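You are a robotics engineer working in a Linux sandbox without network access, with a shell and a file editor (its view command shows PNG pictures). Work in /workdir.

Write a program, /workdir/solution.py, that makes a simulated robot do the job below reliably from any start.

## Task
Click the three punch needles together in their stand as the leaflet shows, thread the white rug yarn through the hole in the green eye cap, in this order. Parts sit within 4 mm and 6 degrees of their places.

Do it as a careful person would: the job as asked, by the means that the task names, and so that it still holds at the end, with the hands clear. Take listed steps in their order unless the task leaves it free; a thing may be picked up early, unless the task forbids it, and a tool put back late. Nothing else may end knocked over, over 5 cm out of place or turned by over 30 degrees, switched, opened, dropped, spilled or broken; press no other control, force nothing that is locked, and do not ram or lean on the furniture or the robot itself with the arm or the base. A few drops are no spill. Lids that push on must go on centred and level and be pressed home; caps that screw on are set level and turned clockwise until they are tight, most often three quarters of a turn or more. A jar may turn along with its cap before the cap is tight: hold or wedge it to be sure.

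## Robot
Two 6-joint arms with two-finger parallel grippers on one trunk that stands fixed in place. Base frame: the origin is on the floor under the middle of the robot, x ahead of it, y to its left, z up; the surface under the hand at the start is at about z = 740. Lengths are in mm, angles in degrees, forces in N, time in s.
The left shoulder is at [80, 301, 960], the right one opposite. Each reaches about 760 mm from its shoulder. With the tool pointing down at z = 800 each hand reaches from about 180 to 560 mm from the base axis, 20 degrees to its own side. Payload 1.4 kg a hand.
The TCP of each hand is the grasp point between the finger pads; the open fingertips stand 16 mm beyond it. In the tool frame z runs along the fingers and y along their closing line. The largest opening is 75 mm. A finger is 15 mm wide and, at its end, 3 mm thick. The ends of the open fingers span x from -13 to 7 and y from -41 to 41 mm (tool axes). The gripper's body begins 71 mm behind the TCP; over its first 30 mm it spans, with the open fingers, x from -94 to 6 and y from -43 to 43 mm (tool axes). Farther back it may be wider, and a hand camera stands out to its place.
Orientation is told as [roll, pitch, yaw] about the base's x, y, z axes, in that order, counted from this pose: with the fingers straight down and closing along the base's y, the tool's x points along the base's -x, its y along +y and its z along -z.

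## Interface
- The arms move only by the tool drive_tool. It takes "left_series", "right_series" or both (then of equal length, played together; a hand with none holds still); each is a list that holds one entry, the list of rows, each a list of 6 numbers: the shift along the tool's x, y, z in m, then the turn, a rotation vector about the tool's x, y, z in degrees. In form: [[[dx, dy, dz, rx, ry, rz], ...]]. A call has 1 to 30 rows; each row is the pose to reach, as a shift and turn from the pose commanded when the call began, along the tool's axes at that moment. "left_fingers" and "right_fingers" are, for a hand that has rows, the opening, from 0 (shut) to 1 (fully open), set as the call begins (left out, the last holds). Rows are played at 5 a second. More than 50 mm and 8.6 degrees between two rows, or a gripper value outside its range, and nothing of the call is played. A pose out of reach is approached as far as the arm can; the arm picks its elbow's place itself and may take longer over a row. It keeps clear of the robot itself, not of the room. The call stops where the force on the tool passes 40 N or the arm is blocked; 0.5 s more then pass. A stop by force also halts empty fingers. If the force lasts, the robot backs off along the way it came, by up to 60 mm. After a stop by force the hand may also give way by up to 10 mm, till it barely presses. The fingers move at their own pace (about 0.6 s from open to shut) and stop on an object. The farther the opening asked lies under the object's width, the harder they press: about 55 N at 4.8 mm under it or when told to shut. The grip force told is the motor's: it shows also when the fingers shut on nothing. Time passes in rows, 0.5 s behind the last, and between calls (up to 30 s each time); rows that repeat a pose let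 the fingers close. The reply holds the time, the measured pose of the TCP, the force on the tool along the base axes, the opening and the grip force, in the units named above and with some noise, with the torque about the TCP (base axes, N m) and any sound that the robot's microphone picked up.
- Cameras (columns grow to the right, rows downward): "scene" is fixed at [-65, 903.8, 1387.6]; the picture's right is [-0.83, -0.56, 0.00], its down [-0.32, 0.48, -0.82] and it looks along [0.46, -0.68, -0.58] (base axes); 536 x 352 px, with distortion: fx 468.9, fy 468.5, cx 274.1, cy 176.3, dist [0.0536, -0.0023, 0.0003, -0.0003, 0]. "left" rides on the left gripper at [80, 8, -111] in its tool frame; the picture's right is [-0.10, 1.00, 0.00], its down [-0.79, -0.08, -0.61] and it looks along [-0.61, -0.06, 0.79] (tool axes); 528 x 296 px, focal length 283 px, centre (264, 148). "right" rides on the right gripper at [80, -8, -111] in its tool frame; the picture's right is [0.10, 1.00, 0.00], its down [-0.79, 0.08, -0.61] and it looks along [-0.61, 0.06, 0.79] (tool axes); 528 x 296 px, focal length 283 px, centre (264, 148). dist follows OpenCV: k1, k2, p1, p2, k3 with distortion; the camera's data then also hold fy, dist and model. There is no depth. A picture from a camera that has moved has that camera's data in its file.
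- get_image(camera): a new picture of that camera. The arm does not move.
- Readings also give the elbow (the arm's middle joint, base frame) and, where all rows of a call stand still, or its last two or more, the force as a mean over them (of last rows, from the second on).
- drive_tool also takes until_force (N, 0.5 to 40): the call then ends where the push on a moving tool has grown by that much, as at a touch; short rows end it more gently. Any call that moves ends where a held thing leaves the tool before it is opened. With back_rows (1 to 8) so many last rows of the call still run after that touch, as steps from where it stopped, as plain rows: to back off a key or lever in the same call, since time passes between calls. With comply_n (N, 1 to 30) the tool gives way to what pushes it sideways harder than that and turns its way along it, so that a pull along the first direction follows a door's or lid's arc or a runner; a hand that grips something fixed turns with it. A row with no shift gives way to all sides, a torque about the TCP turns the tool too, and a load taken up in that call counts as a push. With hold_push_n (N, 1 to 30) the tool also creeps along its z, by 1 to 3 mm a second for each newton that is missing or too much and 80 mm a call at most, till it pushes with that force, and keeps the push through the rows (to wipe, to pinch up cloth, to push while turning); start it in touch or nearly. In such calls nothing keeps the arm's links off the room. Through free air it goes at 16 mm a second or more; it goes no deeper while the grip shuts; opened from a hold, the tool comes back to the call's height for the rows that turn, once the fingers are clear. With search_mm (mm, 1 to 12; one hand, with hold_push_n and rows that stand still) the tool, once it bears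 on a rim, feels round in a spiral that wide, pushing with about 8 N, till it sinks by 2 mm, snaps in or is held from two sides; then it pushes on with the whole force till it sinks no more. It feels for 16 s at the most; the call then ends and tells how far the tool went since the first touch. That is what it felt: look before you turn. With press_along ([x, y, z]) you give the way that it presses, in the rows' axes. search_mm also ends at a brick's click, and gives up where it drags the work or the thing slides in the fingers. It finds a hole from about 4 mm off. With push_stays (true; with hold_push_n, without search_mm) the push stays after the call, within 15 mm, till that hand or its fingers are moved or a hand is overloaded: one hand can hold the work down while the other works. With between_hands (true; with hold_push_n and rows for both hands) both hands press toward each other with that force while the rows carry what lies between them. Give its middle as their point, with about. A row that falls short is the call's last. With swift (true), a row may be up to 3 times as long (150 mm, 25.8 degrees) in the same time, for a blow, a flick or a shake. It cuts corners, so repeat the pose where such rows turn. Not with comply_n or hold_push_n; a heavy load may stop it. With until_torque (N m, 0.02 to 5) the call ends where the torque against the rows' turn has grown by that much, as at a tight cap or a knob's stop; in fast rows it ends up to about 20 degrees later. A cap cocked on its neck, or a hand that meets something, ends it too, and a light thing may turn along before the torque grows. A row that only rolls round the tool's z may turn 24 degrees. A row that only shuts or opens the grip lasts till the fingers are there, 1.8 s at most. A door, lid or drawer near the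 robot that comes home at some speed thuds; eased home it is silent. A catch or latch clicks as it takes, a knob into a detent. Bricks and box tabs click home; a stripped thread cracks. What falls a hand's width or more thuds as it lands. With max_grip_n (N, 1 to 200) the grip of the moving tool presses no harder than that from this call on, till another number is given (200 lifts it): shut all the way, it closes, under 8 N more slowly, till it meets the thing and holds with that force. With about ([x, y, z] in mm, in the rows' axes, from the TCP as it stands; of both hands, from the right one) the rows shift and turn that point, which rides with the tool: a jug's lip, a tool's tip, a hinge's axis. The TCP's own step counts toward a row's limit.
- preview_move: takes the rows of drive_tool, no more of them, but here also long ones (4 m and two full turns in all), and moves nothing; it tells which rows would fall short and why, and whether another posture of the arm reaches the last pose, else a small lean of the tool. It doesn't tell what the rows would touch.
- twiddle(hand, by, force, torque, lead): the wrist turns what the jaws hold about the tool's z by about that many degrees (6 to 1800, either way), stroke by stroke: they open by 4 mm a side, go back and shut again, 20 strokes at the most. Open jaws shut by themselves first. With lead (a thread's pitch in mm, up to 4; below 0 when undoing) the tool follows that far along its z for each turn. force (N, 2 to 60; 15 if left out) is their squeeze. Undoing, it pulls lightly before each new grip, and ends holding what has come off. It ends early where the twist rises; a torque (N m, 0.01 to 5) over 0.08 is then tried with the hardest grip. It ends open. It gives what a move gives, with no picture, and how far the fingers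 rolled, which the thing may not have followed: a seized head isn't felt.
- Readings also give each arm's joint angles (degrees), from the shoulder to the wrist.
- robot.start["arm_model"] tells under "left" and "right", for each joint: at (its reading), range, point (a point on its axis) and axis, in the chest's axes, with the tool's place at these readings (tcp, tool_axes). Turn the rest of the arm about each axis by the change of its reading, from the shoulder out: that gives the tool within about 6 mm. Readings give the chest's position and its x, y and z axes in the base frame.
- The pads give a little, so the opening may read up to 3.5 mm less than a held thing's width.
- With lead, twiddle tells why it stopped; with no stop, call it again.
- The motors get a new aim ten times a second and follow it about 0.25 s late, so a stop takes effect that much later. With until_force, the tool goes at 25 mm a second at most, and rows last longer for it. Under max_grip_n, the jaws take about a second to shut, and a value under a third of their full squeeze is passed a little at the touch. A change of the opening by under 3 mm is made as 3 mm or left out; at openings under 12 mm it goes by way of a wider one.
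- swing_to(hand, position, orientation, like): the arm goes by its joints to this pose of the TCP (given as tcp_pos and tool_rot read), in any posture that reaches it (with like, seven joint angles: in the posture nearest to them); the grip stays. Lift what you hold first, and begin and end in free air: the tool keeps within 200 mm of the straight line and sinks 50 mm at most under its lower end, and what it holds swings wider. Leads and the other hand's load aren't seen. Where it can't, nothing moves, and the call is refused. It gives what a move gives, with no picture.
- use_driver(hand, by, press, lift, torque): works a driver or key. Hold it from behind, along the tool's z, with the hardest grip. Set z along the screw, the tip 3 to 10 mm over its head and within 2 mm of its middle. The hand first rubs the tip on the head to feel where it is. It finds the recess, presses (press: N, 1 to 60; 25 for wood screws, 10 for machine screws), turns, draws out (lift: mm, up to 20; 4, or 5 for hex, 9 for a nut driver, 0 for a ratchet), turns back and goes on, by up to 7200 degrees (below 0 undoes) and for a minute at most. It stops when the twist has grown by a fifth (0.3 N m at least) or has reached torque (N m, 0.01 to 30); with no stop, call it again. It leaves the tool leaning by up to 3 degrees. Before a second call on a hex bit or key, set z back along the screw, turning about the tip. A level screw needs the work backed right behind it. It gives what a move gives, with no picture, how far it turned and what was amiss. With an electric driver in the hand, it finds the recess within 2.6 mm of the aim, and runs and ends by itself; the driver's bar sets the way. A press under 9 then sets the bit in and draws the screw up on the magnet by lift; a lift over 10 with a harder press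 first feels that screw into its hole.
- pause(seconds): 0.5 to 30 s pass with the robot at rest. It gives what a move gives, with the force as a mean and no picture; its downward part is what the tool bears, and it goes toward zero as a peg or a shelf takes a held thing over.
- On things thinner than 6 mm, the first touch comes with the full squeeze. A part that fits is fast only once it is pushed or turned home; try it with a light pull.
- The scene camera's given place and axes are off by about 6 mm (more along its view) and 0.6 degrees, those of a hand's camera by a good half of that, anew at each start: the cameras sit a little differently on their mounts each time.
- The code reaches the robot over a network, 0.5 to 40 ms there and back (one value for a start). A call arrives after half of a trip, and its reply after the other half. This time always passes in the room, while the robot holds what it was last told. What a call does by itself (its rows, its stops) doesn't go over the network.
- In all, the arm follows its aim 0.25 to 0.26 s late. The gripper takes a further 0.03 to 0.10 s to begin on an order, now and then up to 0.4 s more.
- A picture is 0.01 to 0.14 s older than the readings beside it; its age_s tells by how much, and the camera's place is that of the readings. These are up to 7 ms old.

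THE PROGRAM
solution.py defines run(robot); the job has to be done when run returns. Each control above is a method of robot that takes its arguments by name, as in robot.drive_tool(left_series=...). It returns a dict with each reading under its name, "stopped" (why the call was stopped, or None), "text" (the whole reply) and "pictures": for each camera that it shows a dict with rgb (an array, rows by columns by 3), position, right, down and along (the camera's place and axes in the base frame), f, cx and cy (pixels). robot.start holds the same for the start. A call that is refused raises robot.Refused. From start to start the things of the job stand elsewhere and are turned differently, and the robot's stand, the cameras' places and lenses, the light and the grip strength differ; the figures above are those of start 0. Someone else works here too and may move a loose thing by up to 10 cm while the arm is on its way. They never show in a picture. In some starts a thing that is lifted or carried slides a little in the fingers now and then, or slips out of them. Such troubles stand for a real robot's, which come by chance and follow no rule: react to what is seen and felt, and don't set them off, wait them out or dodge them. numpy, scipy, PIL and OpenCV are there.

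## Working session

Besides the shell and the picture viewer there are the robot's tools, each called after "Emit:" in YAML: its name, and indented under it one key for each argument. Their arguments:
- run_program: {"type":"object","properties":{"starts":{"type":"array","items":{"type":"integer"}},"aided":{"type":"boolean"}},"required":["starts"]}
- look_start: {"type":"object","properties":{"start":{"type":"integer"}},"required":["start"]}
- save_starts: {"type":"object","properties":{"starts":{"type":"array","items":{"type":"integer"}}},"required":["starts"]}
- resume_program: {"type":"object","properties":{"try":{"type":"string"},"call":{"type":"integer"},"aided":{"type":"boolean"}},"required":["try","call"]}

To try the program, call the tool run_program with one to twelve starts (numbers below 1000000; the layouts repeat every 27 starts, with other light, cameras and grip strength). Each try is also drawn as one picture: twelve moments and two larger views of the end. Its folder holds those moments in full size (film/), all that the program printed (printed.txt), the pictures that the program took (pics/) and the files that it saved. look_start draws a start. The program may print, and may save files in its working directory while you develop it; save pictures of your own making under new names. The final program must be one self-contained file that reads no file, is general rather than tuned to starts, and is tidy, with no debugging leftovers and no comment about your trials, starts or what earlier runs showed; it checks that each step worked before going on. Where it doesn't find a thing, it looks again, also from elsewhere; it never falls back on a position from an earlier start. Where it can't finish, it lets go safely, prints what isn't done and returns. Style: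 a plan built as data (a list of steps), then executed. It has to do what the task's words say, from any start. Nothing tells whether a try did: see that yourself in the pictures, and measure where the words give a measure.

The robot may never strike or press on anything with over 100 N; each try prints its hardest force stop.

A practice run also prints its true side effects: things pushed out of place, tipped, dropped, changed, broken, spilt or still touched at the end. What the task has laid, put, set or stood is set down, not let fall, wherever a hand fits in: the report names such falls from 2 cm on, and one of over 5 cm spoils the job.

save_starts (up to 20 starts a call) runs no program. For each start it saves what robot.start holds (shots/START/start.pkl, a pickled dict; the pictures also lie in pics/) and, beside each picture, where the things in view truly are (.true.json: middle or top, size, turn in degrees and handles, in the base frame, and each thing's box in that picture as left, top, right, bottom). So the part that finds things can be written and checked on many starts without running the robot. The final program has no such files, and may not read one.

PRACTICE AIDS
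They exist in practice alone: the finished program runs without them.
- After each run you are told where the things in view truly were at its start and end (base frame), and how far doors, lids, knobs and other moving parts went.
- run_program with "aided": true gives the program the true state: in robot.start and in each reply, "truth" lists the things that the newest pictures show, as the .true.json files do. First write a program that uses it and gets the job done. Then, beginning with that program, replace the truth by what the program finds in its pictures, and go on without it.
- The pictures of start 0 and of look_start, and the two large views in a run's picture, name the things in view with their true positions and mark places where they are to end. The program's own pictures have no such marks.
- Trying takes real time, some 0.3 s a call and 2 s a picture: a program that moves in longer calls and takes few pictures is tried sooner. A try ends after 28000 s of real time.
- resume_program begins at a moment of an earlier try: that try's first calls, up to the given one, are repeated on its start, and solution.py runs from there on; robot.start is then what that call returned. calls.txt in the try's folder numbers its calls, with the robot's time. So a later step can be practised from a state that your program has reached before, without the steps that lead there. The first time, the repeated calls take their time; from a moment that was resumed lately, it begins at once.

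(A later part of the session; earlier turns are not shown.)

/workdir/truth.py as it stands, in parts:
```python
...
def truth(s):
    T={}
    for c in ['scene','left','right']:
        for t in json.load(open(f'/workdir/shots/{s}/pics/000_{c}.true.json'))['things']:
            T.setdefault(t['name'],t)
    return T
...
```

```bash
cd /workdir && cat src/p5_belief.py src/p6_arm.py src/p7_cell.py
```

```text
# ---------------------------------------------------------------- estimating where everything is

ARM_ERRORS = {  # mean and spread of what makes a tool lie off its reading
    "base": ((0, 0, -3, 0, -0.9, 0), (12, 5, 5, 0.5, 0.5, 0.5)),
    "zero": ((0, 0, 0, 0, 0, 0), (0.6, 0.6, 0.5, 2.6, 2, 2.6)),
    "bend": ((0, 0.03, 0.04, 0.4, 0.6, 0.07), (0.001, 0.03, 0.03, 0.25, 0.25, 0.1)),
    "flange": ((0, 0, 0, 0, 0, 0), (1, 1, 1, 0.3, 0.3, 0.3)),
    "drift": ((0, 0, 0, 0, 0, 0), (0.4, 0.4, 0.4, 0.08, 0.08, 0.08)),
}
SCENE_SPREAD = (8, 8, 12, 0.8, 0.8, 0.8)


class Belief:
    """One Gaussian over the errors of the arms and the scene camera and the places of the things."""

    def __init__(self, scene_told, mounts):
        self.mean, self.cov = np.zeros(0), np.zeros((0, 0))
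        self.slots, self.frames, self.mounts = {}, {}, mounts
        for hand, (error, (mean, spread)) in itertools.product(HANDS, ARM_ERRORS.items()):
            self.renew((hand, error), spread, mean)
        self.put("scene", scene_told, SCENE_SPREAD)

    def renew(self, key, spread, mean=0.0):
        if key not in self.slots:
            self.slots[key] = slice(len(self.mean), len(self.mean) + 6)
            self.mean, self.cov = np.append(self.mean, np.zeros(6)), block_diag(self.cov, np.eye(6))
        slot = self.slots[key]
        self.mean[slot] = mean
        self.cov[slot, :] = self.cov[:, slot] = 0
        self.cov[slot, slot] = np.diag(np.square(spread))

    def put(self, name, relative, spread, parent=None):
        """Start afresh on a thing, at a pose in the frame of its parent: the base, a hand or a thing."""
        self.frames[name] = parent, relative
        self.renew(name, spread)

    def loosen(self, key, spread):
        self.cov[self.slots[key], self.slots[key]] += np.diag(np.square(spread))

    def travel(self, hand, degrees):
        """An arm's local error fades as it moves on."""
        keep, slot = math.exp(-degrees / 60), self.slots[hand, "drift"]
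        self.mean[slot] *= keep
        self.cov[slot, :] *= keep
        self.cov[:, slot] *= keep
        self.loosen((hand, "drift"), np.multiply(ARM_ERRORS["drift"][1], math.sqrt(1 - keep**2)))

    def tool(self, hand, q, x=None):
        """The true pose of a tool at joint angles q."""
        base, zero, bend, flange, drift = ((self.mean if x is None else x)[..., self.slots[hand, error]]
                                           for error in ARM_ERRORS)
        foot = at(*arm_base(hand))
        bent = forward(hand, q + zero + bend * weight_torques(hand, q))
        return foot @ nudge(base) @ inverse(foot) @ bent @ nudge(flange + drift)

    def relative(self, name, x=None):
        return self.frames[name][1] @ nudge((self.mean if x is None else x)[..., self.slots[name]])

    def place(self, name, postures, x=None, known=None):
        known = {} if known is None else known
        if name not in known:
            if name in HANDS:
                known[name] = self.tool(name, postures[name], x)
            elif self.frames[name][0] is None:
                known[name] = self.relative(name, x)
            else:
                known[name] = self.place(self.frames[name][0], postures, x, known) @ self.relative(name, x)
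        return known[name]

    def camera(self, picture, x=None, known=None):
        return self.place(picture.camera, picture.postures, x, known) @ self.mounts.get(picture.camera, np.eye(4))

    def trials(self, x):
        return x + 1e-3 * np.vstack([np.zeros(len(x)), np.eye(len(x))])

    def spread_between(self, poses):
        """Covariance of a nudge of the first pose, given the poses of all trial states."""
        J = offset_of(poses[0], poses[1:]).T / 1e-3
        return J @ self.cov @ J.T

    def doubts(self, picture, names):
        """For each thing, the covariance of its pose as seen from the picture's camera."""
        x, known = self.trials(self.mean), {}
        back = inverse(self.camera(picture, x, known))
        return {name: self.spread_between(back @ self.place(name, picture.postures, x, known)) for name in names}

    def absorb(self, views, shake=0.3, rounds=2):
        """Take in pictures with their sightings; shake scales the error that each picture has on its own."""
        size, x = len(self.mean), self.mean.copy()
        prior = np.linalg.inv(self.cov)
        own = shake * np.array(ARM_ERRORS["drift"][1])
        shakes = np.zeros((len(views), 6))
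        for turn_number in range(rounds):
            H, g, eliminated = prior.copy(), prior @ (self.mean - x), []
            for (picture, sightings), now in zip(views, shakes):
                trial, known = self.trials(np.concatenate([x, now])), {}
                back = inverse(self.camera(picture, trial, known) @ nudge(trial[:, size:] * own))
                A, b = block_diag(np.zeros((size, size)), np.eye(6)), np.concatenate([np.zeros(size), -now])
                for name, sighting in sightings.items():
                    r = sighting.residuals(back @ self.place(name, picture.postures, trial, known))
                    J = (r[1:] - r[0]).T / 1e-3
                    weight = 1 / (1 + r[0] @ r[0] / 30) if turn_number > rounds // 2 - 1 else 1.0
                    A, b = A + weight * J.T @ J, b - weight * J.T @ r[0]
                solved = np.linalg.solve(A[size:, size:], np.column_stack([A[size:, :size], b[size:]]))
                H += A[:size, :size] - A[:size, size:] @ solved[:, :size]
                g += b[:size] - A[:size, size:] @ solved[:, size]
                eliminated.append(solved)
            step = np.linalg.solve(H, g)
            x += step
            shakes += [solved[:, size] - solved[:, :size] @ step for solved in eliminated]
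        self.mean, self.cov = x, np.linalg.inv((H + H.T) / 2)
        for (picture, _), now in zip(views, shakes):
            picture.place = self.camera(picture) @ nudge(now * own)
# ---------------------------------------------------------------- moving an arm

DEAD_BAND = np.array([0.25, 0.85, 0.48, 0.46, 0.39, 0.39])  # degrees by which friction holds a joint off its aim
PLAY = np.array([0.19, 0.06, 0.02, 0.04, 0.08, 0.08])  # degrees of slack behind the motor
STIFFNESS = np.radians([70.0, 70, 70, 20, 15, 15])  # N m for each degree
FULL_GAP = 75.0


class Trouble(Exception):
    """A step did not work out."""


class Arm:
    """Drives one arm along true paths, making up for the friction and slack of its joints."""

    def __init__(self, robot, hand, belief):
        self.robot, self.hand, self.belief = robot, hand, belief
        self.slack = np.zeros(6)
        self.read(robot.start)
        self.aim = self.motor.copy()
        self.opening = self.gap

    def read(self, reply):
        def reading(name):
            return reply[f"{self.hand}_{name}"]

        self.told = pose(told_rotation(reading("tool_rot")), reading("tcp_pos"))
        self.motor = np.delete(reading("joint angles"), 2)
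        self.sharpen(self.told)
        self.gap = reading("finger_gap")
        self.force = np.array(reply.get(f"{self.hand}_mean force") or reading("ft_force"))
        self.torque = np.array(reading("ft_torque"))
        self.text = reply["text"]

    def sharpen(self, told):
        """A told pose gives the joint angles more finely than their own readings."""
        exact = solve_joints(self.hand, told)
        if np.all(np.abs(exact - self.motor) < 0.6):
            self.motor = exact

    @property
    def q(self):
        return self.motor - self.slack

    @property
    def tool(self):
        return self.belief.tool(self.hand, self.q)

    def joints_for(self, T, near=None):
        """Joint angles that put the true tool at poses T; NaN where there are none."""
        q = np.broadcast_to(self.q if near is None else near, T.shape[:-2] + (6,))
        for _ in range(3):
            found = solve_joints(self.hand, T @ inverse(self.belief.tool(self.hand, q)) @ forward(self.hand, q))
            q = np.where(np.isnan(found), q, found)
        return found

    def send(self, aims, **options):
        """Play joint aims as rows; returns why the robot stopped, if it did."""
        before = self.motor
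        moves = offset_of(forward(self.hand, self.aim), forward(self.hand, aims)) * [1e-3, 1e-3, 1e-3, 1, 1, 1]
        reply = self.robot.drive_tool(**{f"{self.hand}_series": [moves.tolist()]}, **options)
        self.read(reply)
        self.aim = self.motor.copy() if reply["stopped"] else aims[-1].copy()
        self.belief.travel(self.hand, np.abs(self.motor - before).sum())
        return reply["stopped"]

    def follow(self, path, **options):
        """Take the joints through a path in free air, a row for each of its points."""
        for begin in range(0, len(path), 29):
            lead = np.clip(self.aim - self.q, -DEAD_BAND - PLAY, DEAD_BAND + PLAY)
            turning, slack, run, aims = self.q, self.slack, np.zeros(6), []
            for q in path[begin:begin + 29]:
                step = np.where(np.abs(q - turning) > 0.03, q - turning, 0)
                lead = np.where(step != 0, np.sign(step) * (DEAD_BAND + PLAY), lead)
                slack = np.where(step != 0, np.sign(step) * PLAY, slack)
                run = np.where(step * run < 0, step, run + step)
                turning = turning + step
                aims.append(turning + lead)
            before = self.motor
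            stopped = self.send(np.array(aims + aims[-1:]), **options)
            if stopped:
                raise Trouble(f"the {self.hand} arm was stopped: {stopped[:90]}")
            self.slack = np.where(np.abs(run) > 0.5, slack, np.clip(self.slack + self.motor - before, -PLAY, PLAY))
            sliding = (np.abs(self.motor - before) > 0.1) & (run != 0)
            if np.abs(self.q - turning).max() < 2.5:
                off = self.motor + np.sign(run) * DEAD_BAND - self.aim
                self.aim += sliding * (off - 0.6 * np.clip(off, -0.3, 0.3))

    def paced(self, path, pace):
        """Rows along a finely divided joint path, easing in and out; pace is the longest step in mm."""
        tools = forward(self.hand, path)
        steps = offset_of(tools[:-1], tools[1:])
        effort = np.max([norm(steps[:, :3]) / pace, norm(steps[:, 3:]) / min(5.8, 0.4 * pace),
                         np.abs(np.diff(path, axis=0)).max(-1) / 8], 0)
        done = np.concatenate([[0], np.cumsum(effort + 1e-9)])
        count = int(done[-1] + 1.5) + 1
        speed = np.minimum(1, np.minimum(np.arange(count) + 0.8, np.arange(count)[::-1] + 0.8) / 2)
        marks = np.cumsum(speed) / speed.sum() * done[-1]
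        return np.column_stack([np.interp(marks, done, angles) for angles in path.T])

    def swing(self, stations, pace=32.0):
        """Go by the joints through the given postures."""
        rows, last = [], self.q
        for q in stations:
            rows.append(self.paced(np.linspace(last, q, 24), pace))
            last = q
        self.follow(np.vstack(rows))

    def slide(self, *goals, pace=12.0, **options):
        """Take the tool along straight lines through true poses."""
        rows, last = [], self.tool
        for goal in goals:
            path = self.joints_for(blend(last, goal, np.linspace(0, 1, 16)))
            if not joint_room(path[1:]).min() > -1.5:
                raise Trouble(f"the {self.hand} arm cannot reach along that line")
            rows.append(self.paced(path, pace))
            last = goal
        self.follow(np.vstack(rows), **options)

    def settle(self, goal, within=0.5, tries=3):
        """Creep on until the tool is at a true pose."""
        for _ in range(tries):
            off = offset_of(self.tool, goal)
            if norm(off[:3]) < within and norm(off[3:]) < max(0.4, within):
                break
            self.slide(goal)

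    def hold_still(self, rows=3, **options):
        return self.send(np.tile(self.aim, (rows, 1)), **options)

    def set_fingers(self, opening, **options):
        self.opening = opening
        self.hold_still(1, **{f"{self.hand}_fingers": float(np.clip(opening / FULL_GAP, 0, 1))}, **options)
# ---------------------------------------------------------------- the work place: arms, cameras and what is known

PARK = np.array([-55.0, -10, 110, 70, 90, 0])
UNSURVEYED = [Box(at(700, 200, TABLE), np.array([1100, 1600, 170])),
              Box(pose(about(1, -54), [740, 200, 873]), np.array([440, 800, 60])),
              Box(at(900, 200, 880), np.array([300, 800, 280]))]


class Cell:
    def __init__(self, robot):
        self.robot = robot
        first = {name: Picture(data, name) for name, data in robot.start["pictures"].items()}
        self.belief = Belief(first["scene"].told, {})
        self.arms = {hand: Arm(robot, hand, self.belief) for hand in HANDS}
        self.told_mounts = {hand: inverse(self.arms[hand].told) @ first[hand].told for hand in HANDS}
        self.belief.mounts.update(self.told_mounts)
        self.furniture = {"unsurveyed": UNSURVEYED}
        self.rng = np.random.default_rng(0)

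    @property
    def postures(self):
        return {hand: arm.q for hand, arm in self.arms.items()}

    def known(self):
        return [name for name in THINGS if name in self.belief.frames]

    def place(self, name):
        return self.belief.place(name, self.postures)

    def parent(self, name):
        return self.belief.frames[name][0]

    def held_by(self, hand):
        return [name for name in self.known() if self.parent(name) == hand]

    def shapes(self, skip=()):
        """The things and the furniture, as obstacles."""
        things = [THINGS[name].shape(self.place(name)) for name in self.known() if name not in skip]
        return things + [shape for name, shapes in self.furniture.items() if name not in skip for shape in shapes]

    def arm_shapes(self, hand):
        arm = self.arms[hand]
        return arm_shapes(hand, arm.q, arm.tool, arm.gap)

    def obstacles(self, hand, skip=(), alone=False):
        return self.shapes([*skip, *self.held_by(hand)]) + ([] if alone else self.arm_shapes(OTHER[hand]))

    def hand_balls(self, hand):
        """The gripper and what it holds."""
        balls = [gripper_balls(hand, self.arms[hand].gap)]
        balls += [part_balls(THINGS[name], self.belief.relative(name)) for name in self.held_by(hand)]
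        return np.vstack(balls)

    def room(self, hand, q, obstacles, balls=None, reach=40.0):
        """How far the arm stays from the table, its trunk and the obstacles at joint angles q."""
        balls = self.hand_balls(hand) if balls is None else balls
        links, radii = link_balls(hand, q)
        points = np.concatenate([carry(self.belief.tool(hand, q), balls[:, :3]), links], -2)
        radii = np.concatenate([balls[:, 3], radii])
        return np.min([clearance(points, radii, obstacles, reach), (points[..., 2] - radii).min(-1) - TABLE,
                       clearance(points[..., :-2, :], radii[:-2], TRUNK, reach)], 0)

    def route(self, hand, goal, margin=22.0):
        """Postures that lead an arm to goal by straight joint moves, or None."""
        arm, obstacles, balls = self.arms[hand], self.obstacles(hand), self.hand_balls(hand)
        ends = np.array([arm.q, goal])
        tight = self.room(hand, ends, obstacles, balls)

        def free(a, b):
            way = np.linspace(a, b, 4 + int(np.abs(a - b) @ [0.5, 0.5, 0.4, 0.25, 0.2, 0.1]))
            gone = np.abs(way[:, None] - ends) @ [1, 1, 0.8, 0.5, 0.4, 0.2]
            needed = np.minimum(margin, (np.minimum(0.8 * tight, tight) - 0.5 + 0.7 * gone).min(-1))
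            return np.all(self.room(hand, way, obstacles, balls, margin + 1) >= needed)

        if free(*ends):
            return [goal]
        tools = self.belief.tool(hand, ends)
        lifts = self.rng.uniform([-120, -60, 30], [30, 60, 220], (30, 1, 3))
        mixed = ends[0] + self.rng.uniform(-0.1, 1.1, (120, 6)) * (ends[1] - ends[0])
        extra = np.vstack([arm.joints_for(shifted(tools, lifts)).reshape(-1, 6),
                           mixed + self.rng.normal([0, -20, 0, 5, 0, 0], [8, 18, 20, 20, 12, 10], (120, 6))])
        extra = extra[joint_room(extra) > 2]
        nodes = np.vstack([ends, extra[self.room(hand, extra, obstacles, balls, margin + 6) > margin + 5]])
        costs, checked = norm((nodes[:, None] - nodes) * [1, 1, 1, 0.7, 0.6, 0.4]) + 8, set()
        for _ in range(150):
            previous = dijkstra(costs, indices=0, return_predecessors=True)[1]
            if previous[1] < 0:
                break
            chain = [1]
            while chain[0] != 0:
                chain.insert(0, previous[chain[0]])
            for a, b in zip(chain, chain[1:]):
                if (a, b) not in checked and not free(nodes[a], nodes[b]):
                    costs[a, b] = costs[b, a] = 0
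                    break
                checked.add((a, b))
            else:
                return list(nodes[chain[1:]])
        return None

    def go(self, hand, goal, pace=32.0):
        """Take an arm to a posture round everything that is known."""
        if np.abs(goal - self.arms[hand].q).max() < 0.5:
            return
        stations = self.route(hand, goal) or self.route(hand, goal, 10.0)
        if stations is None:
            raise Trouble(f"no free way for the {hand} arm")
        self.arms[hand].swing(stations, pace)

    def park(self, hand):
        if np.abs(self.arms[hand].q - PARK).max() > 3:
            self.go(hand, PARK)

    def snap(self, camera):
        picture = Picture(self.robot.get_image(camera=camera)["pictures"][camera], camera)
        if camera in HANDS:
            self.arms[camera].sharpen(picture.told @ inverse(self.told_mounts[camera]))
            picture.gap = self.arms[camera].gap
        picture.postures = self.postures
        self.situate(picture)
        return picture

    def situate(self, picture):
        picture.place = self.belief.camera(picture)
        if picture.camera in HANDS:
            picture.screens = gripper_screens(self.belief.mounts[picture.camera], picture.gap)

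    def viewpoints(self, hand, targets, distances, slants, count=1500, margin=25.0):
        """Random free postures in which a hand's camera has a target in the clear upper middle of its view."""
        draw = self.rng.uniform
        slant = np.radians(draw(*slants, count))[:, None]
        ways = heading(draw(0, 360, count)) * np.sin(slant) - UP * np.cos(slant)
        aims = np.atleast_2d(targets)[self.rng.integers(len(np.atleast_2d(targets)), size=count)]
        cameras = pose(frame_along(ways) @ about(2, draw(0, 360, count)) @ about(0, -11),
                       aims - ways * draw(*distances, count)[:, None])
        q = self.arms[hand].joints_for(cameras @ inverse(self.belief.mounts[hand]))
        q = q[joint_room(q) > 6]
        q = q[self.room(hand, q, self.obstacles(hand), reach=margin + 1) > margin]
        return q, self.belief.tool(hand, q) @ self.belief.mounts[hand]

    def sight(self, picture, name, doubt, shapes):
        """Look for a thing's outline in a picture near where it is believed to be."""
        thing, guess = THINGS[name], self.belief.place(name, picture.postures)
        distance = norm(picture.local(pos(guess)))
        width = np.clip(2 + 2.5 * math.sqrt(np.trace(doubt[:3, :3]) / 2) * picture.f[0] / distance, 3, 8)
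        floor = np.diag(np.square([0.7, 0.7, 0.7, 0.7, 0.7, 0.7]))
        place, (edges,) = fit_outline(lambda place, span: [thing.trace(picture, place, span, shapes)], guess,
                                      np.linalg.inv(3 * doubt + floor), (width, max(width / 2, 2.5), 2))
        return Sighting(edges, place)

    def sightings(self, picture, names=None):
        """What a picture confirms of the known things, and which it should show but does not."""
        known = self.known()
        places = {name: self.belief.place(name, picture.postures) for name in known}
        names = [name for name in names or known
                 if picture.shows(carry(places[name], THINGS[name].middles()), -15).any()
                 and norm(picture.local(pos(places[name]))) < 650]
        found, missed = {}, []
        for name, doubt in self.belief.doubts(picture, names).items():
            shapes = [THINGS[other].shape(places[other]) for other in known if other != name]
            sighting = self.sight(picture, name, doubt, shapes + self.furniture.get("point block", []))
            r = sighting.residuals(inverse(picture.place) @ places[name])
            surprise = r @ np.linalg.solve(sighting.root @ doubt @ sighting.root.T + np.eye(6), r)
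            if sighting.hits >= max(10, 0.45 * sighting.looked) and surprise < 40:
                found[name] = sighting
            elif sighting.looked >= 20:
                missed.append(name)
        return found, missed

    def look(self, hand):
        """Take a picture and learn from it; it keeps the names of what it found and missed."""
        picture = self.snap(hand)
        picture.found, picture.missed = self.sightings(picture)
        self.belief.absorb([(picture, picture.found)])
        return picture
```

```bash
cd /workdir && cat src/p8_a_furniture.py src/p8_survey.py
```

```text
# ---------------------------------------------------------------- the furniture, seen in plan

PLAN_STEP, PLAN_CORNER = 2.5, np.array([180.0, -520.0])
PLAN = np.stack(np.meshgrid(np.arange(PLAN_CORNER[0], 960, PLAN_STEP), np.arange(PLAN_CORNER[1], 760, PLAN_STEP)), -1)
REST_SIZE, PEG_TOP, PEG_SPACING = np.array([160.0, 60.0, 10.0]), 21.0, 50.0
LEAFLET_WIDTH, LEAFLET_LENGTH, LEAFLET_LEAN = 420.0, 328.0, 36.0


def plan_points(height):
    return np.concatenate([PLAN, np.full(PLAN.shape[:2] + (1,), height)], -1)


def in_plan(picture, image, height, shapes=()):
    """An image of a picture laid onto a level, and how much each cell of it counts."""
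    points = plan_points(height)
    coarse = points[1::3, 1::3]
    seen = picture.shows(coarse, 3)
    seen[seen] = ~hidden_by(shapes, pos(picture.place), coarse[seen])
    way = pos(picture.place) - coarse
    weight = cv2.erode(seen.astype(np.float32), np.ones((3, 3))) * np.clip(350 * way[..., 2] / norm(way) ** 2, 0, 1) ** 3
    return lookup(image, picture.project(points)), cv2.resize(weight.astype(np.float32), PLAN.shape[1::-1])


def paleness(picture):
    """From 0 for wood to 1 for what is white or grey."""
    rgb = cv2.GaussianBlur(picture.rgb, (0, 0), 1.0)
    warmth = (rgb[..., 0] - rgb[..., 2]) / (rgb.max(-1) + 25)
    wood = np.percentile(warmth[rgb.max(-1) > 90], 80)
    return np.clip(2.2 - 3 * warmth / max(wood, 0.25), 0, 1) * np.clip(rgb.max(-1) / 30 - 2, 0, 1)


def pale_plan(pictures, height):
    """From -1 where some picture shows wood to 1 where all show something pale; 0 where none shows anything."""
    total = weights = 0
    for picture in pictures:
        pale, weight = in_plan(picture, paleness(picture), height)
        weight = weight * (2.5 - 1.5 * pale)
        total, weights = total + weight * (2 * pale - 1), weights + weight
    return total / (weights + 0.02)


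def edge_plan(pictures, height, shapes):
    """Where the pictures agree on edges at a level, by their doubled angle, and on dark dots."""
    total = weights = 0
    for picture in pictures:
        shade, weight = in_plan(picture, np.log(picture.rgb[..., 1] + 15), height, shapes)
        gx, gy = (cv2.Sobel(shade, cv2.CV_32F, k, 1 - k, scale=1 / 4) for k in (1, 0))
        power = gx**2 + gy**2 + 0.15**2
        dots = np.clip(cv2.morphologyEx(shade, cv2.MORPH_BLACKHAT, np.ones((5, 5))), 0, 1)
        total = total + weight[..., None] * np.dstack([(gx**2 - gy**2) / power, 2 * gx * gy / power, dots])
        weights = weights + weight[..., None]
    return cv2.GaussianBlur(total / (weights + 0.15), (0, 0), 0.7)


def polish(score, start, sizes, rng):
    """Climb from start to better values by random steps; score rates many values at once."""
    best = np.array(start, float)
    for scale in (1, 0.7, 0.5, 0.3, 0.2):
        trials = best + rng.normal(size=(40, len(best))) * sizes * scale * (np.arange(40) > 0)[:, None]
        scores = score(trials)
        best = trials[scores.argmax()]
    return best, scores.max()


def match_plan(maps, points, weights, yaws, rng, allowed=True):
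    """The level pose at which a pattern of points, with weights(yaw) for each map, fits best, and its score."""
    reach = int(norm(points).max() / PLAN_STEP) + 2
    best = (-math.inf,)
    for yaw in yaws:
        kernel = np.zeros((2 * reach + 1, 2 * reach + 1, maps.shape[2]), np.float32)
        columns, rows = np.round(points @ about(2, yaw)[:2, :2].T / PLAN_STEP).astype(int).T + reach
        np.add.at(kernel, (rows, columns), weights(yaw))
        fit = sum(cv2.filter2D(maps[..., k], -1, kernel[..., k], borderType=cv2.BORDER_CONSTANT)
                  for k in range(maps.shape[2])) * allowed
        best = max(best, (fit.max(), *PLAN.reshape(-1, 2)[fit.argmax()], yaw))

    def score(trials):
        spots = points @ np.swapaxes(about(2, trials[:, 2])[:, :2, :2], 1, 2) + trials[:, None, :2]
        values = lookup(maps, (spots - PLAN_CORNER) / PLAN_STEP).reshape(len(trials), len(points), -1)
        return np.sum(values * weights(best[3]), (1, 2))

    (x, y, yaw), fit = polish(score, best[1:], [2, 2, 1.5], rng)
    return pose(about(2, yaw), [x, y, TABLE]), fit


def spot_leaflet(pictures, rng):
    """The middle of the leaflet's foot, with x pointing behind it: pale inside its corners, wood outside."""
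    across, back = (grid.ravel() for grid in np.meshgrid(np.arange(-235.0, 236, 5), np.arange(-27.5, 30, 5)))
    inside = (back > 0) & (np.abs(across) < LEAFLET_WIDTH / 2)
    weight = np.where(inside, 1, -1) * np.where(np.abs(np.abs(across) - LEAFLET_WIDTH / 2) < 26, 3, 1) / (8 + np.abs(back))
    return match_plan(pale_plan(pictures, TABLE)[..., None], np.column_stack([back, across]),
                      lambda yaw: weight[:, None] / np.abs(weight).sum(), range(-60, 61, 3), rng, PLAN[..., 0] > 450)


def leaflet_shapes(foot):
    sheet = foot @ pose(about(1, LEAFLET_LEAN), np.zeros(3))
    return [Box(sheet @ at(15, 0, LEAFLET_LENGTH / 2), np.array([36, LEAFLET_WIDTH + 16, LEAFLET_LENGTH + 12])),
            Box(foot @ at(120, 0, 0), np.array([220, LEAFLET_WIDTH + 16, 40]))]


def spot_board(pictures, size, dotted, shapes, rng):
    """A wooden board by the edges of its top and the row of dots on it."""
    sides = [(np.linspace(-length / 2, length / 2, int(length / 3)), side * width / 2, k)
             for k, (length, width) in enumerate((size[:2], size[1::-1])) for side in (-1, 1)]
    rim = np.array([((a, b), (b, a))[k] + (90 * (1 - k),) for run, b, k in sides for a in run])
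    dots = np.array([(x, 0) for x in (-PEG_SPACING, 0, PEG_SPACING)])

    def weights(yaw):
        edges = heading(2 * (rim[:, 2] + yaw)) * (1 + (rim[:, 2:] == 0))
        return np.vstack([edges / np.sum(norm(edges)), np.tile([0, 0, dotted / 3], (3, 1))])

    allowed = np.min([shape.distance(plan_points(TABLE + 5)) for shape in shapes], 0) > 15
    maps = edge_plan(pictures, TABLE + size[2], shapes)
    return match_plan(maps, np.vstack([rim[:, :2], dots]), weights, range(0, 180, 3), rng, allowed)


def spot_skein(pictures, shapes):
    """A box round the thickest pale patch that stands on the table."""
    pale = np.minimum(pale_plan(pictures, TABLE + 35), pale_plan(pictures, TABLE + 50)) > 0
    pale &= np.min([shape.distance(plan_points(TABLE + 35)) for shape in shapes], 0) > 12
    count, labels, stats, _ = cv2.connectedComponentsWithStats(cv2.morphologyEx(pale.astype(np.uint8), cv2.MORPH_OPEN, np.ones((9, 9))))
    floor = pale_plan(pictures, TABLE)
    best, score = None, 0
    for k in range(1, count):
        if 3000 < stats[k, 4] * PLAN_STEP**2 < 25000:
            grown = [cv2.dilate((labels == k).astype(np.uint8), np.ones((n, n))) > 0 for n in (13, 25)]
            wood = np.mean(floor[grown[1] & ~grown[0]] < -0.3)
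            if wood > max(score, 0.35):
                best, score = k, wood
    if best is None:
        return None
    (x, y), (length, width), yaw = cv2.minAreaRect(PLAN[labels == best].astype(np.float32))
    return Box(pose(about(2, yaw), [x, y, TABLE + 36]), np.array([length + 12, width + 12, 76]))


def spot_furniture(cell, pictures):
    """Find what the arms must keep off; what is not made out stays out of the list."""
    furniture, solid = {}, [STAND.shape(cell.place("stand"))]
    foot, fit = spot_leaflet(pictures, cell.rng)
    furniture["leaflet"] = leaflet_shapes(foot)
    solid += furniture["leaflet"]
    skein = spot_skein(pictures, solid)
    if skein:
        furniture["skein"] = [skein]
        solid.append(skein)
    place, fit2 = spot_board(pictures, BLOCK_SIZE, 1.0, solid, cell.rng)
    furniture["point block"] = [Box(place @ at(z=BLOCK_SIZE[2] / 2), BLOCK_SIZE + [2, 2, 0])]
    solid += furniture["point block"]
    place, fit3 = spot_board(pictures, REST_SIZE, 0.0, solid, cell.rng)
    furniture["handle rest"] = [Box(place @ at(z=REST_SIZE[2] / 2), REST_SIZE + [2, 2, 0])]
    furniture["handle rest"] += [Rod(carry(place, [x, 0, 0]), carry(place, [x, 0, PEG_TOP - 5]), 6)
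                                 for x in (-PEG_SPACING, 0, PEG_SPACING)]
    cell.fits = fit, fit2, fit3
    return furniture
# ---------------------------------------------------------------- surveying the table

WORK_AREA = np.array(list(itertools.product(np.arange(230.0, 800, 30), np.arange(-430.0, 700, 30), [TABLE])))
MIDDLE = np.array([450.0, 180, STAND_TOP])


def view_worth(cameras, points):
    """How well each camera pose would show each point, from 0 to 1."""
    local = carry(inverse(cameras), points)
    across, down = (np.moveaxis(local[..., :2] / np.maximum(local[..., 2:], 1), -1, 0))
    clear = (np.abs(across) < 0.88) & (down > -0.48) & (down < np.clip(0.6 * np.abs(across) - 0.15, 0, 0.4))
    steep = (pos(cameras)[:, None, 2] - points[:, 2]) / norm(local)
    return clear * np.clip(380 / norm(local), 0, 1) ** 2 * np.clip(2.2 * steep - 0.9, 0, 1)


def sweep(cell, hand, points, wants, count, distances=(300, 430)):
    """Take pictures from the postures that best show the wanted points; wants is used up as they are seen."""
    q, cameras = cell.viewpoints(hand, points, distances, (0, 45), 5000)
    worth, chosen = view_worth(cameras, points), []
    for _ in range(count):
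        apart = [np.minimum(1, 0.3 + norm(q[:, 3:] - q[k, 3:]) / 90) * (norm(pos(cameras) - pos(cameras[k])) > 60)
                 for k in chosen]
        chosen.append(np.argmax(worth @ wants * np.min(apart + [np.ones(len(q))], 0)))
        wants *= 1 - 0.7 * worth[chosen[-1]]
    pictures = []
    while chosen:
        nearest = min(chosen, key=lambda k: norm(q[k] - cell.arms[hand].q))
        chosen.remove(nearest)
        cell.go(hand, q[nearest])
        pictures.append(cell.snap(hand))
    return pictures


def fit_mount(pictures, guess):
    """Where a camera sits on its gripper, from the outline of the fingers."""
    told = [picture.place for picture in pictures]
    for picture in pictures:
        picture.place, picture.screens = np.eye(4), []
    seams = {round(picture.gap): finger_seam(picture.gap) for picture in pictures}

    def trace(place, span):
        return [Edges(picture, place, [seams[round(picture.gap)]], span) for picture in pictures]

    tool, _ = fit_outline(trace, inverse(guess), information(3, 3, 4, 0.4, 0.4, 0.4) * len(pictures) / 2,
                          (14, 10, 6, 4, 2.5, 2))
    for picture, place in zip(pictures, told):
        picture.place = place
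    return inverse(tool)


def spot_stand(picture):
    """The stand's sighting in a picture that shows all three rings, however far off the camera's place is."""
    rings, eye, best = [], pos(picture.place), None
    for colour in COLOURS:
        spots = [(picture.on_level(centre, STAND_TOP), area) for centre, area in picture.blobs(colour)]
        rings.append([spot for spot, area in spots if 300 < true_area(picture, spot, area) < 1500])
    for red, blue, green in itertools.product(*rings):
        if abs(norm(green - red) - 150) < 35 and norm((red + green) / 2 - blue) < 12:
            middle = eye + (blue - eye) * 150 / norm(green - red)
            guess = pose(about(2, bearing(green - red)), middle) @ at(y=-HOLES["blue"][1])
            place, (edges,) = fit_outline(lambda place, span: [STAND.trace(picture, place, span)], guess,
                                          information(10, 10, 15, 5, 5, 5), (6, 5, 3, 2))
            sighting = Sighting(edges, place)
            if sighting.hits > max(70, 0.6 * sighting.looked) and (best is None or sighting.hits > best.hits):
                best = sighting
    return best


def true_area(picture, spot, pixels):
    """The area square to the line of sight of so many pixels at a spot."""
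    local = picture.local(spot)
    return pixels * local[2] ** 3 / norm(local) / picture.f[0] ** 2


def level(place, height):
    """The upright pose nearest to a place, at a height."""
    return pose(about(2, bearing(rot(place)[:, 0])), [*pos(place)[:2], height])


def resting_poses(part):
    """The ways a part may stand, lie or lean on the table or hang on the point block."""
    tilts = {"point": (90, 76, 106), "handle": (93, 82, 103), "cap": (90, 135)}[part.kind]
    axes = [heading(h) * math.sin(math.radians(t)) + UP * math.cos(math.radians(t))
            for t in tilts for h in range(0, 360, 12 if part.kind != "cap" else 30)]
    poses = pose(frame_along(np.array(axes)), np.zeros(3))
    poses[:, 2, 3] = TABLE - part.lowest(poses)
    heights = [-part.stages[0, 0]] + [BLOCK_SIZE[2] + 7] * (part.kind == "point")
    return np.array([*(at(z=TABLE + height) for height in heights), *poses])


def colour_match(part, places, pictures):
    """For each place, the matching less the mismatching area of the part's colours, and the area in view."""
    gain, area, views = np.zeros(len(places)), np.zeros(len(places)), 1e-9
    for picture in pictures:
        weight = min(1, 350 / norm(picture.local(pos(places[0])))) ** 2
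        views += weight
        for drum in part.drums:
            points, areas = drum.patches()
            points, areas = carry(places, points), areas @ np.swapaxes(rot(places), -1, -2)
            facing = np.maximum(np.sum(areas * unit(pos(picture.place) - points), -1), 0) * weight
            facing *= picture.shows(points[0].mean(0))
            gain += np.sum(facing * (picture.sample(drum.colour, points) - (0.2 if drum.colour == "grey" else 0.4)), -1)
            area += facing.sum(-1)
    return gain / views, area / views


def best_pose(part, picture, pixel, pictures, rng):
    """The resting pose of a part behind a pixel that best explains the colours, with its gain and area."""
    places = resting_poses(part)
    places[:, :3, 3] = picture.on_level(np.tile(pixel, (len(places), 1)), places[:, 2, 3])
    gain, area = colour_match(part, places, pictures)
    if part.kind == "cap":
        gain[1:] -= 40
    results = []
    for k in np.argsort(-gain)[:1 if part.kind == "cap" else 3]:
        place = places[k]
        for size in (1, 0.6, 0.35):
            jitter = rng.normal(size=(30, 3)) * size * (np.arange(30) > 0)[:, None]
            trials = pose(about(2, 6 * jitter[:, 2]) @ rot(place), pos(place) + jitter * [2.5, 2.5, 0])
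            gains, areas = colour_match(part, trials, pictures)
            place = trials[gains.argmax()]
        results.append((gains.max() - 40 * (part.kind == "cap" and k > 0), areas[gains.argmax()], place))
    return max(results, key=lambda result: result[0])


def spot_parts(cell, pictures, names):
    """Search the pictures for loose parts; gives the place of each that is found."""
    taken = [name for name in cell.known() if name not in names]
    shapes = [THINGS[name].shape(cell.place(name)) for name in taken] + cell.furniture.get("point block", [])
    found = {}
    for colour in {PARTS[name].colour for name in names}:
        own = [THINGS[name].shape(cell.place(name)) for name in taken if THINGS[name].colour in (colour, "")]
        blobs = [(area, picture, centre) for picture in pictures for centre, area in picture.blobs(colour)]
        tried, offers = [], []
        for area, picture, centre in sorted(blobs, key=lambda blob: -blob[0]):
            spots = picture.on_level(np.tile(centre, (4, 1)), TABLE + np.array([9.0, 20, 34, 47]))
            if (not 90 < true_area(picture, spots[0], area) < 900 or norm(spots[0] - pos(picture.place)) > 750
                    or any(norm(spots - spot).min() < 9 for spot in tried) or any(s.distance(spots).min() < 3 for s in own)):
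                continue
            views = [[view for view in pictures if view.shows(spot, 6)
                      and not hidden_by(shapes, pos(view.place), spot[None])[0]] for spot in spots]
            around = np.array([(0, 0, 0), *(4 * heading(np.arange(0, 360, 60)))])
            support = [np.mean([view.sample(colour, spot + around).max() for view in seen] or [0])
                       for spot, seen in zip(spots, views)]
            if max(support) < 0.55:
                continue
            k = int(np.argmax(np.array(support) - [0, 0.05, 0.1, 0.1]))
            tried.append(spots[k])
            near = sorted(views[k], key=lambda view: norm(view.local(spots[k])))[:5]
            fits = {kind: best_pose(PARTS[f"{colour} {kind}"], picture, centre, near, cell.rng) for kind in KINDS}
            for kind, (gain, seen_area, guess) in fits.items():
                if f"{colour} {kind}" in names and gain > 0.75 * max(fit[0] for fit in fits.values()) and gain > 0.12 * seen_area:
                    place, share = refine_part(PARTS[f"{colour} {kind}"], guess, near, shapes)
                    offers.append((share + gain / seen_area, f"{colour} {kind}", place, share))
        for _, name, place, share in sorted(offers, key=lambda offer: -offer[0]):
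            apart = all(norm(pos(place) - pos(other)) > 10 for other in found.values())
            if name not in found and share > 0.45 and apart:
                found[name] = place
    return found


def refine_part(part, guess, pictures, shapes):
    """Fit a part's outline in several pictures; gives its place and the share of its outline that is seen."""
    place, traced = fit_outline(lambda place, span: [part.trace(view, place, span, shapes) for view in pictures],
                                guess, information(3, 3, 3, 5, 5, 1), (4, 3, 2))
    return place, sum(edges.hits(place) for edges in traced) / max(20, sum(edges.looked for edges in traced))


def resting(part, place, tolerance=3.0):
    """A place set onto the table where it nearly lies flat there, with the spread of its errors."""
    axis = rot(place)[:, 2]
    tilt = 0 if part.kind == "cap" else {"point": 90, "handle": 92.5}[part.kind]
    if abs(angle_between(axis, UP) - tilt) < (12 if part.kind == "cap" else 5):
        flat = pose(frame_along(heading(bearing(axis)) * math.sin(math.radians(tilt)) + UP * math.cos(math.radians(tilt))),
                    [*pos(place)[:2], TABLE + {"point": 8, "handle": 13, "cap": 6.5}[part.kind]])
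        if abs(flat[2, 3] - place[2, 3]) < tolerance:
            return flat, (3, 3, 0.3, 0.3, 0.3, 0.01) if part.kind == "cap" else (3, 0.3, 3, 0.7, 4, 0.01)
    return pose(frame_along(axis), pos(place)), (3, 3, 3, 4, 4, 0.01)


def calibrate(cell, pictures):
    """Find the stand and the parts in the survey's pictures, and with them the errors of the arms."""
    belief = cell.belief
    for hand in HANDS:
        belief.mounts[hand] = fit_mount([picture for picture in pictures if picture.camera == hand], belief.mounts[hand])
    for picture in pictures:
        cell.situate(picture)
    fresh = belief.mean.copy(), belief.cov.copy()
    views = [(picture, {"stand": sighting}) for picture in pictures if (sighting := spot_stand(picture))]
    stand = level(views[0][0].place @ views[0][1]["stand"].relative, STAND_TOP)
    belief.put("stand", stand, (60, 60, 0.2, 0.1, 0.1, 15))
    belief.absorb(views, 1.5, 6)
    for _ in range(2):
        for picture in pictures:
            cell.situate(picture)
        for name, place in spot_parts(cell, pictures, list(PARTS)).items():
            belief.put(name, *resting(PARTS[name], place, 5))
        views = [(picture, cell.sightings(picture)[0]) for picture in pictures]
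        size = len(fresh[0])
        belief.mean[:size], belief.cov[:size, :], belief.cov[:, :size] = fresh[0], 0, 0
        belief.cov[:size, :size] = fresh[1]
        belief.put("stand", level(cell.place("stand"), STAND_TOP), (20, 20, 0.2, 0.1, 0.1, 5))
        for name in set(cell.known()) & set(PARTS):
            belief.loosen(name, np.where(np.diag(belief.cov)[belief.slots[name]] > 4, 8, 0))
        belief.absorb(views, 1.2, 6)
    return views


def take_survey(cell):
    for hand in HANDS:
        cell.park(hand)
    x, y, _ = WORK_AREA.T
    wants = np.where((x < 740) & (y > -320) & (y < 640), 1, 0.3)
    pictures = []
    for hand in HANDS:
        wants = np.maximum(wants, 1.5 * (norm((WORK_AREA - MIDDLE)[:, :2]) < 160))
        for opening, count in ((FULL_GAP, 2), (0, 5 if hand == "left" else 4)):
            cell.arms[hand].set_fingers(opening)
            pictures += sweep(cell, hand, WORK_AREA, wants, count)
        cell.park(hand)
    return pictures
```

```bash
cd /workdir && cat dev/load.py dev/t_find.py dev/t_furn.py dev/survey.py dev/rec.py truth.py mont.py; ls runs start0 start0/pics; python3 -c "
from truth import truth
t=truth(0)
for k,v in t.items(): print(k,v)"
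```

```text
import sys;sys.path.insert(0,'/workdir');sys.path.insert(0,'/workdir/dev')
from N import *
import pickle
np.set_printoptions(precision=2,suppress=True,linewidth=220)
def records(d):
    f=open(f'/workdir/runs/{d}/rec.pkl','rb')
    while True:
        try: yield pickle.load(f)
        except Exception: return
import truth as TR,time
class Still:
    def __init__(self,d): self.start=next(records(d))[2]
def load_survey(d):
    cell=Cell(Still(d));pics=[]
    for D in pickle.load(open(f'/workdir/runs/{d}/survey.pkl','rb')):
        p=Picture.__new__(Picture);p.__dict__.update(D);p.rgb=p.rgb.astype(np.float32);pics.append(p)
    return cell,pics
def tname(n): return 'needle stand' if n=='stand' else n.replace(' point',' needle point').replace(' handle',' needle handle').replace(' cap',' eye cap')
def centre_of(name,T):
    if name=='stand': return carry(T,[0,0,-23])
    st=THINGS[name].stages;return carry(T,[0,0,(st[:,0].min()+st[:,1].max())/2])
def draw(cell,p,names=None,scale=2,edges=True):
    im=cv2.resize(np.clip(p.rgb,0,255).astype(np.uint8),None,fx=scale,fy=scale,interpolation=cv2.INTER_CUBIC)
    for n in names or cell.known():
        T=cell.belief.place(n,p.postures)
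        P=np.vstack([d.outline(carry(inverse(T),pos(p.place)))[0] for d in THINGS[n].drums]);P=carry(T,P);P=P[p.shows(P)]
        for u in p.project(P): cv2.circle(im,tuple(int(x) for x in np.round((u+.5)*scale-.5)),0,(255,255,0) if n in p.found else (255,0,255),-1)
    return im[...,::-1]
from load import *
import plot
def one(d):
    s=int(d.split('start')[1])%27;cell,pics=load_survey(d);t=time.time();views=calibrate(cell,pics);T=TR.truth(s);out=[f'{d} {time.time()-t:.0f}s']
    for p,f in views: p.found=f
    for n in THINGS:
        if n not in cell.known(): out.append(n+' MISSING');continue
        P=cell.place(n);e=centre_of(n,P)-T[tname(n)]['centre']
        out.append(f"{n[0]+n[-3:]}{np.round(e,1).tolist()} t{angle_between(P[:3,2],UP)-T[tname(n)]['tilt']:.0f} v{sum(n in f for _,f in views)}")
    plot.grid([draw(cell,p,scale=1) for p in pics],3,f'/workdir/v/f{s}.png')
    pickle.dump((cell.belief,[p.place for p in pics]),open(f'/workdir/runs/{d}/belief.pkl','wb'))
    return ' | '.join(out)
if __name__=='__main__':
    from multiprocessing import Pool
    for o in Pool(2).imap(one,[a.split('/')[-1] for a in sys.argv[1:]]): print(o)
from load import *
import plot
def one(d):
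    s=int(d.split('start')[1])%27;cell,pics=load_survey(d);T=TR.truth(s)
    B,pl=pickle.load(open(f'/workdir/runs/{d}/belief.pkl','rb'));cell.belief=B
    for p,c in zip(pics,pl): cell.situate(p);p.place=c
    t=time.time();F=spot_furniture(cell,pics);out=[f'{d} {time.time()-t:.0f}s',str(np.round(cell.fits,2))]
    off=centre_of('stand',cell.place('stand'))-T['needle stand']['centre']
    for n,tn in (('leaflet','needle leaflet'),('skein','rug wool skein'),('point block','point block'),('handle rest','handle rest')):
        if n not in F: out.append(n+' MISSING');continue
        b=F[n][0];c=pos(b.place)-off
        if n=='leaflet': c=carry(b.place,[-15,0,0])-off
        out.append(f"{n} {np.round(c-T[tn]['centre'])[:2]} y{wrap(bearing(b.place[:3,0])-T[tn]['yaw'],90):.0f} {np.round(b.size[:2]) if n=='skein' else ''}" if tn in T else f'{n} at {c.round()}')
    ims=[np.dstack([pale_plan(pics,TABLE)*127+128]*3),np.dstack([pale_plan(pics,TABLE+35)*127+128]*3),edge_plan(pics,780,[])*[127,127,255]+[128,128,0],edge_plan(pics,750,[])*[127,127,255]+[128,128,0]]
    im=np.hstack(ims).clip(0,255).astype(np.uint8)
    for k,n in ((0,'leaflet'),(1,'skein'),(2,'point block'),(3,'handle rest')):
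        if n in F:
            b=F[n][-1 if k==0 else 0];P=carry(b.place,np.array([[-1,-1,0],[1,-1,0],[1,1,0],[-1,1,0]])*(b.size+8)/2)[:,:2]
            cv2.polylines(im,[np.round((P-PLAN_CORNER)/PLAN_STEP+[k*PLAN.shape[1],0]).astype(np.int32)],True,(0,0,255))
    cv2.imwrite(f'/workdir/v/g{s}.png',im)
    return ' | '.join(out)
if __name__=='__main__':
    from multiprocessing import Pool
    for o in Pool(2).imap(one,[a.split('/')[-1] for a in sys.argv[1:]]): print(o)
def run(robot):
    robot=Recorder(robot);cell=Cell(robot)
    pics=take_survey(cell)
    for p in pics: p.rgb=p.rgb.astype(np.uint8)
    pickle.dump([p.__dict__ for p in pics],open('survey.pkl','wb'))
import pickle,sys,time,traceback
sys.path.insert(0,'/workdir/dev')
class Recorder:
    """Logs every call and reply to rec.pkl."""
    def __init__(self,robot):
        self._r=robot;self.start=robot.start;self.Refused=robot.Refused;self._f=open('rec.pkl','wb');self.n=0
        pickle.dump(('start',{},dict(robot.start)),self._f)
    def __getattr__(self,name):
        def call(**kw):
            r=getattr(self._r,name)(**kw);self.n+=1;self.last=r
            pickle.dump((name,kw,dict(r)),self._f);self._f.flush();return r
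        return call
LOG=[None]
def log(*a):
    if LOG[0] is None: LOG[0]=open('log.txt','w')
    with np.printoptions(precision=2,suppress=True,linewidth=220): print(*a,file=LOG[0],flush=True)
import json,pickle,numpy as np
def truth(s):
    T={}
    for c in ['scene','left','right']:
        for t in json.load(open(f'/workdir/shots/{s}/pics/000_{c}.true.json'))['things']:
            T.setdefault(t['name'],t)
    return T
def start(s): return pickle.load(open(f'/workdir/shots/{s}/start.pkl','rb'))
import sys
from PIL import Image,ImageDraw
def mont(files,out,cols=3,scale=1.0,crop=None):
    ims=[Image.open(f).convert('RGB') for f in files]
    if crop: ims=[i.crop(crop) for i in ims]
    ims=[i.resize((int(i.width*scale),int(i.height*scale)),Image.LANCZOS) for i in ims]
    w=max(i.width for i in ims);h=max(i.height for i in ims)
    W=Image.new('RGB',(w*cols,h*((len(ims)+cols-1)//cols)))
    for k,i in enumerate(ims):
        ImageDraw.Draw(i).text((2,2),files[k].split('/')[-1][:-4],fill=(255,0,255))
        W.paste(i,((k%cols)*w,(k//cols)*h))
    W.save(out)
if __name__=='__main__':
    mont(sys.argv[4:],sys.argv[1],int(sys.argv[2]),float(sys.argv[3]))
runs:
002_start1
004_start0
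005_start1
005_start2
006_start2
007_start0
007_start18
007_start22
007_start5
007_start6
007_start9
008_start0
009_start0
009_start1
010_start0
010_start1
011_start0
011_start1
011_start12
011_start16
011_start20
011_start23
011_start3
011_start7

start0:
pics

start0/pics:
000_left.json
000_left.png
000_right.json
000_right.png
000_scene.json
000_scene.png
needle stand {'name': 'needle stand', 'centre': [514.0, 172.0, 763.0], 'size': [240.0, 90.0, 46.0], 'yaw': 98.0, 'tilt': 0, 'foot_top_z': [740.0, 786.0], 'box': [201, 129, 284, 203]}
red needle point {'name': 'red needle point', 'centre': [482.0, 600.0, 748.0], 'size': [16.0, 16.0, 51.0], 'yaw': 48.0, 'tilt': 90, 'foot_top_z': [739.0, 757.0], 'box': [109, 280, 119, 302]}
blue needle point {'name': 'blue needle point', 'centre': [371.0, 197.0, 748.0], 'size': [16.0, 16.0, 55.0], 'yaw': 162.0, 'tilt': 90, 'foot_top_z': [740.0, 756.0], 'box': [280, 188, 299, 200]}
green needle point {'name': 'green needle point', 'centre': [413.0, 464.0, 748.0], 'size': [16.0, 16.0, 58.0], 'yaw': -56.0, 'tilt': 90, 'foot_top_z': [738.0, 757.0], 'box': [180, 254, 211, 263]}
red needle handle {'name': 'red needle handle', 'centre': [436.0, 133.0, 753.0], 'size': [30.0, 30.0, 90.0], 'yaw': -32.0, 'tilt': 93, 'foot_top_z': [731.0, 776.0], 'box': [264, 161, 298, 179]}
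red eye cap {'name': 'red eye cap', 'centre': [311.0, 30.0, 753.0], 'size': [25.0, 25.0, 26.0], 'yaw': -177.0, 'tilt': 0, 'foot_top_z': [740.0, 766.0], 'box': [343, 161, 353, 172]}
blue needle handle {'name': 'blue needle handle', 'centre': [297.0, 190.0, 753.0], 'size': [30.0, 30.0, 90.0], 'yaw': -122.0, 'tilt': 93, 'foot_top_z': [736.0, 771.0], 'box': [308, 188, 335, 217]}
blue eye cap {'name': 'blue eye cap', 'centre': [423.0, 223.0, 753.0], 'size': [25.0, 25.0, 26.0], 'yaw': -4.0, 'tilt': 0, 'foot_top_z': [740.0, 766.0], 'box': [259, 185, 270, 198]}
green needle handle {'name': 'green needle handle', 'centre': [354.0, 250.0, 753.0], 'size': [30.0, 30.0, 90.0], 'yaw': 129.0, 'tilt': 93, 'foot_top_z': [732.0, 775.0], 'box': [262, 200, 305, 213]}
green eye cap {'name': 'green eye cap', 'centre': [253.0, 440.0, 753.0], 'size': [25.0, 25.0, 26.0], 'yaw': 20.0, 'tilt': 0, 'foot_top_z': [740.0, 766.0], 'box': [265, 279, 279, 294]}
white rug yarn {'name': 'white rug yarn', 'centre': [523.0, -133.0, 743.0], 'corners': [[603.0, -63.0, 756.0], [523.0, 10.0, 741.0], [424.0, -241.0, 741.0], [534.0, -262.0, 741.0]], 'top_z': 773.0, 'box': [268, 100, 355, 141]}
point block {'name': 'point block', 'centre': [481.0, 405.0, 760.0], 'size': [160.0, 48.0, 40.0], 'yaw': -90.0, 'tilt': 0, 'foot_top_z': [740.0, 780.0], 'box': [150, 192, 224, 258]}
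handle rest {'name': 'handle rest', 'centre': [431.0, -50.0, 750.0], 'size': [160.0, 60.0, 21.0], 'yaw': -90.0, 'tilt': 0, 'foot_top_z': [740.0, 761.0], 'box': [295, 122, 345, 158]}
needle leaflet {'name': 'needle leaflet', 'centre': [709.0, 259.0, 873.0], 'size': [420.0, 193.0, 265.0], 'yaw': -94.0, 'tilt': 0, 'foot_top_z': [740.0, 1005.0], 'box': [35, 35, 239, 223]}
rug wool skein {'name': 'rug wool skein', 'centre': [610.0, -134.0, 775.0], 'size': [147.0, 78.0, 70.0], 'yaw': -60.0, 'tilt': 0, 'foot_top_z': [740.0, 810.0], 'box': [275, 83, 296, 121]}
```

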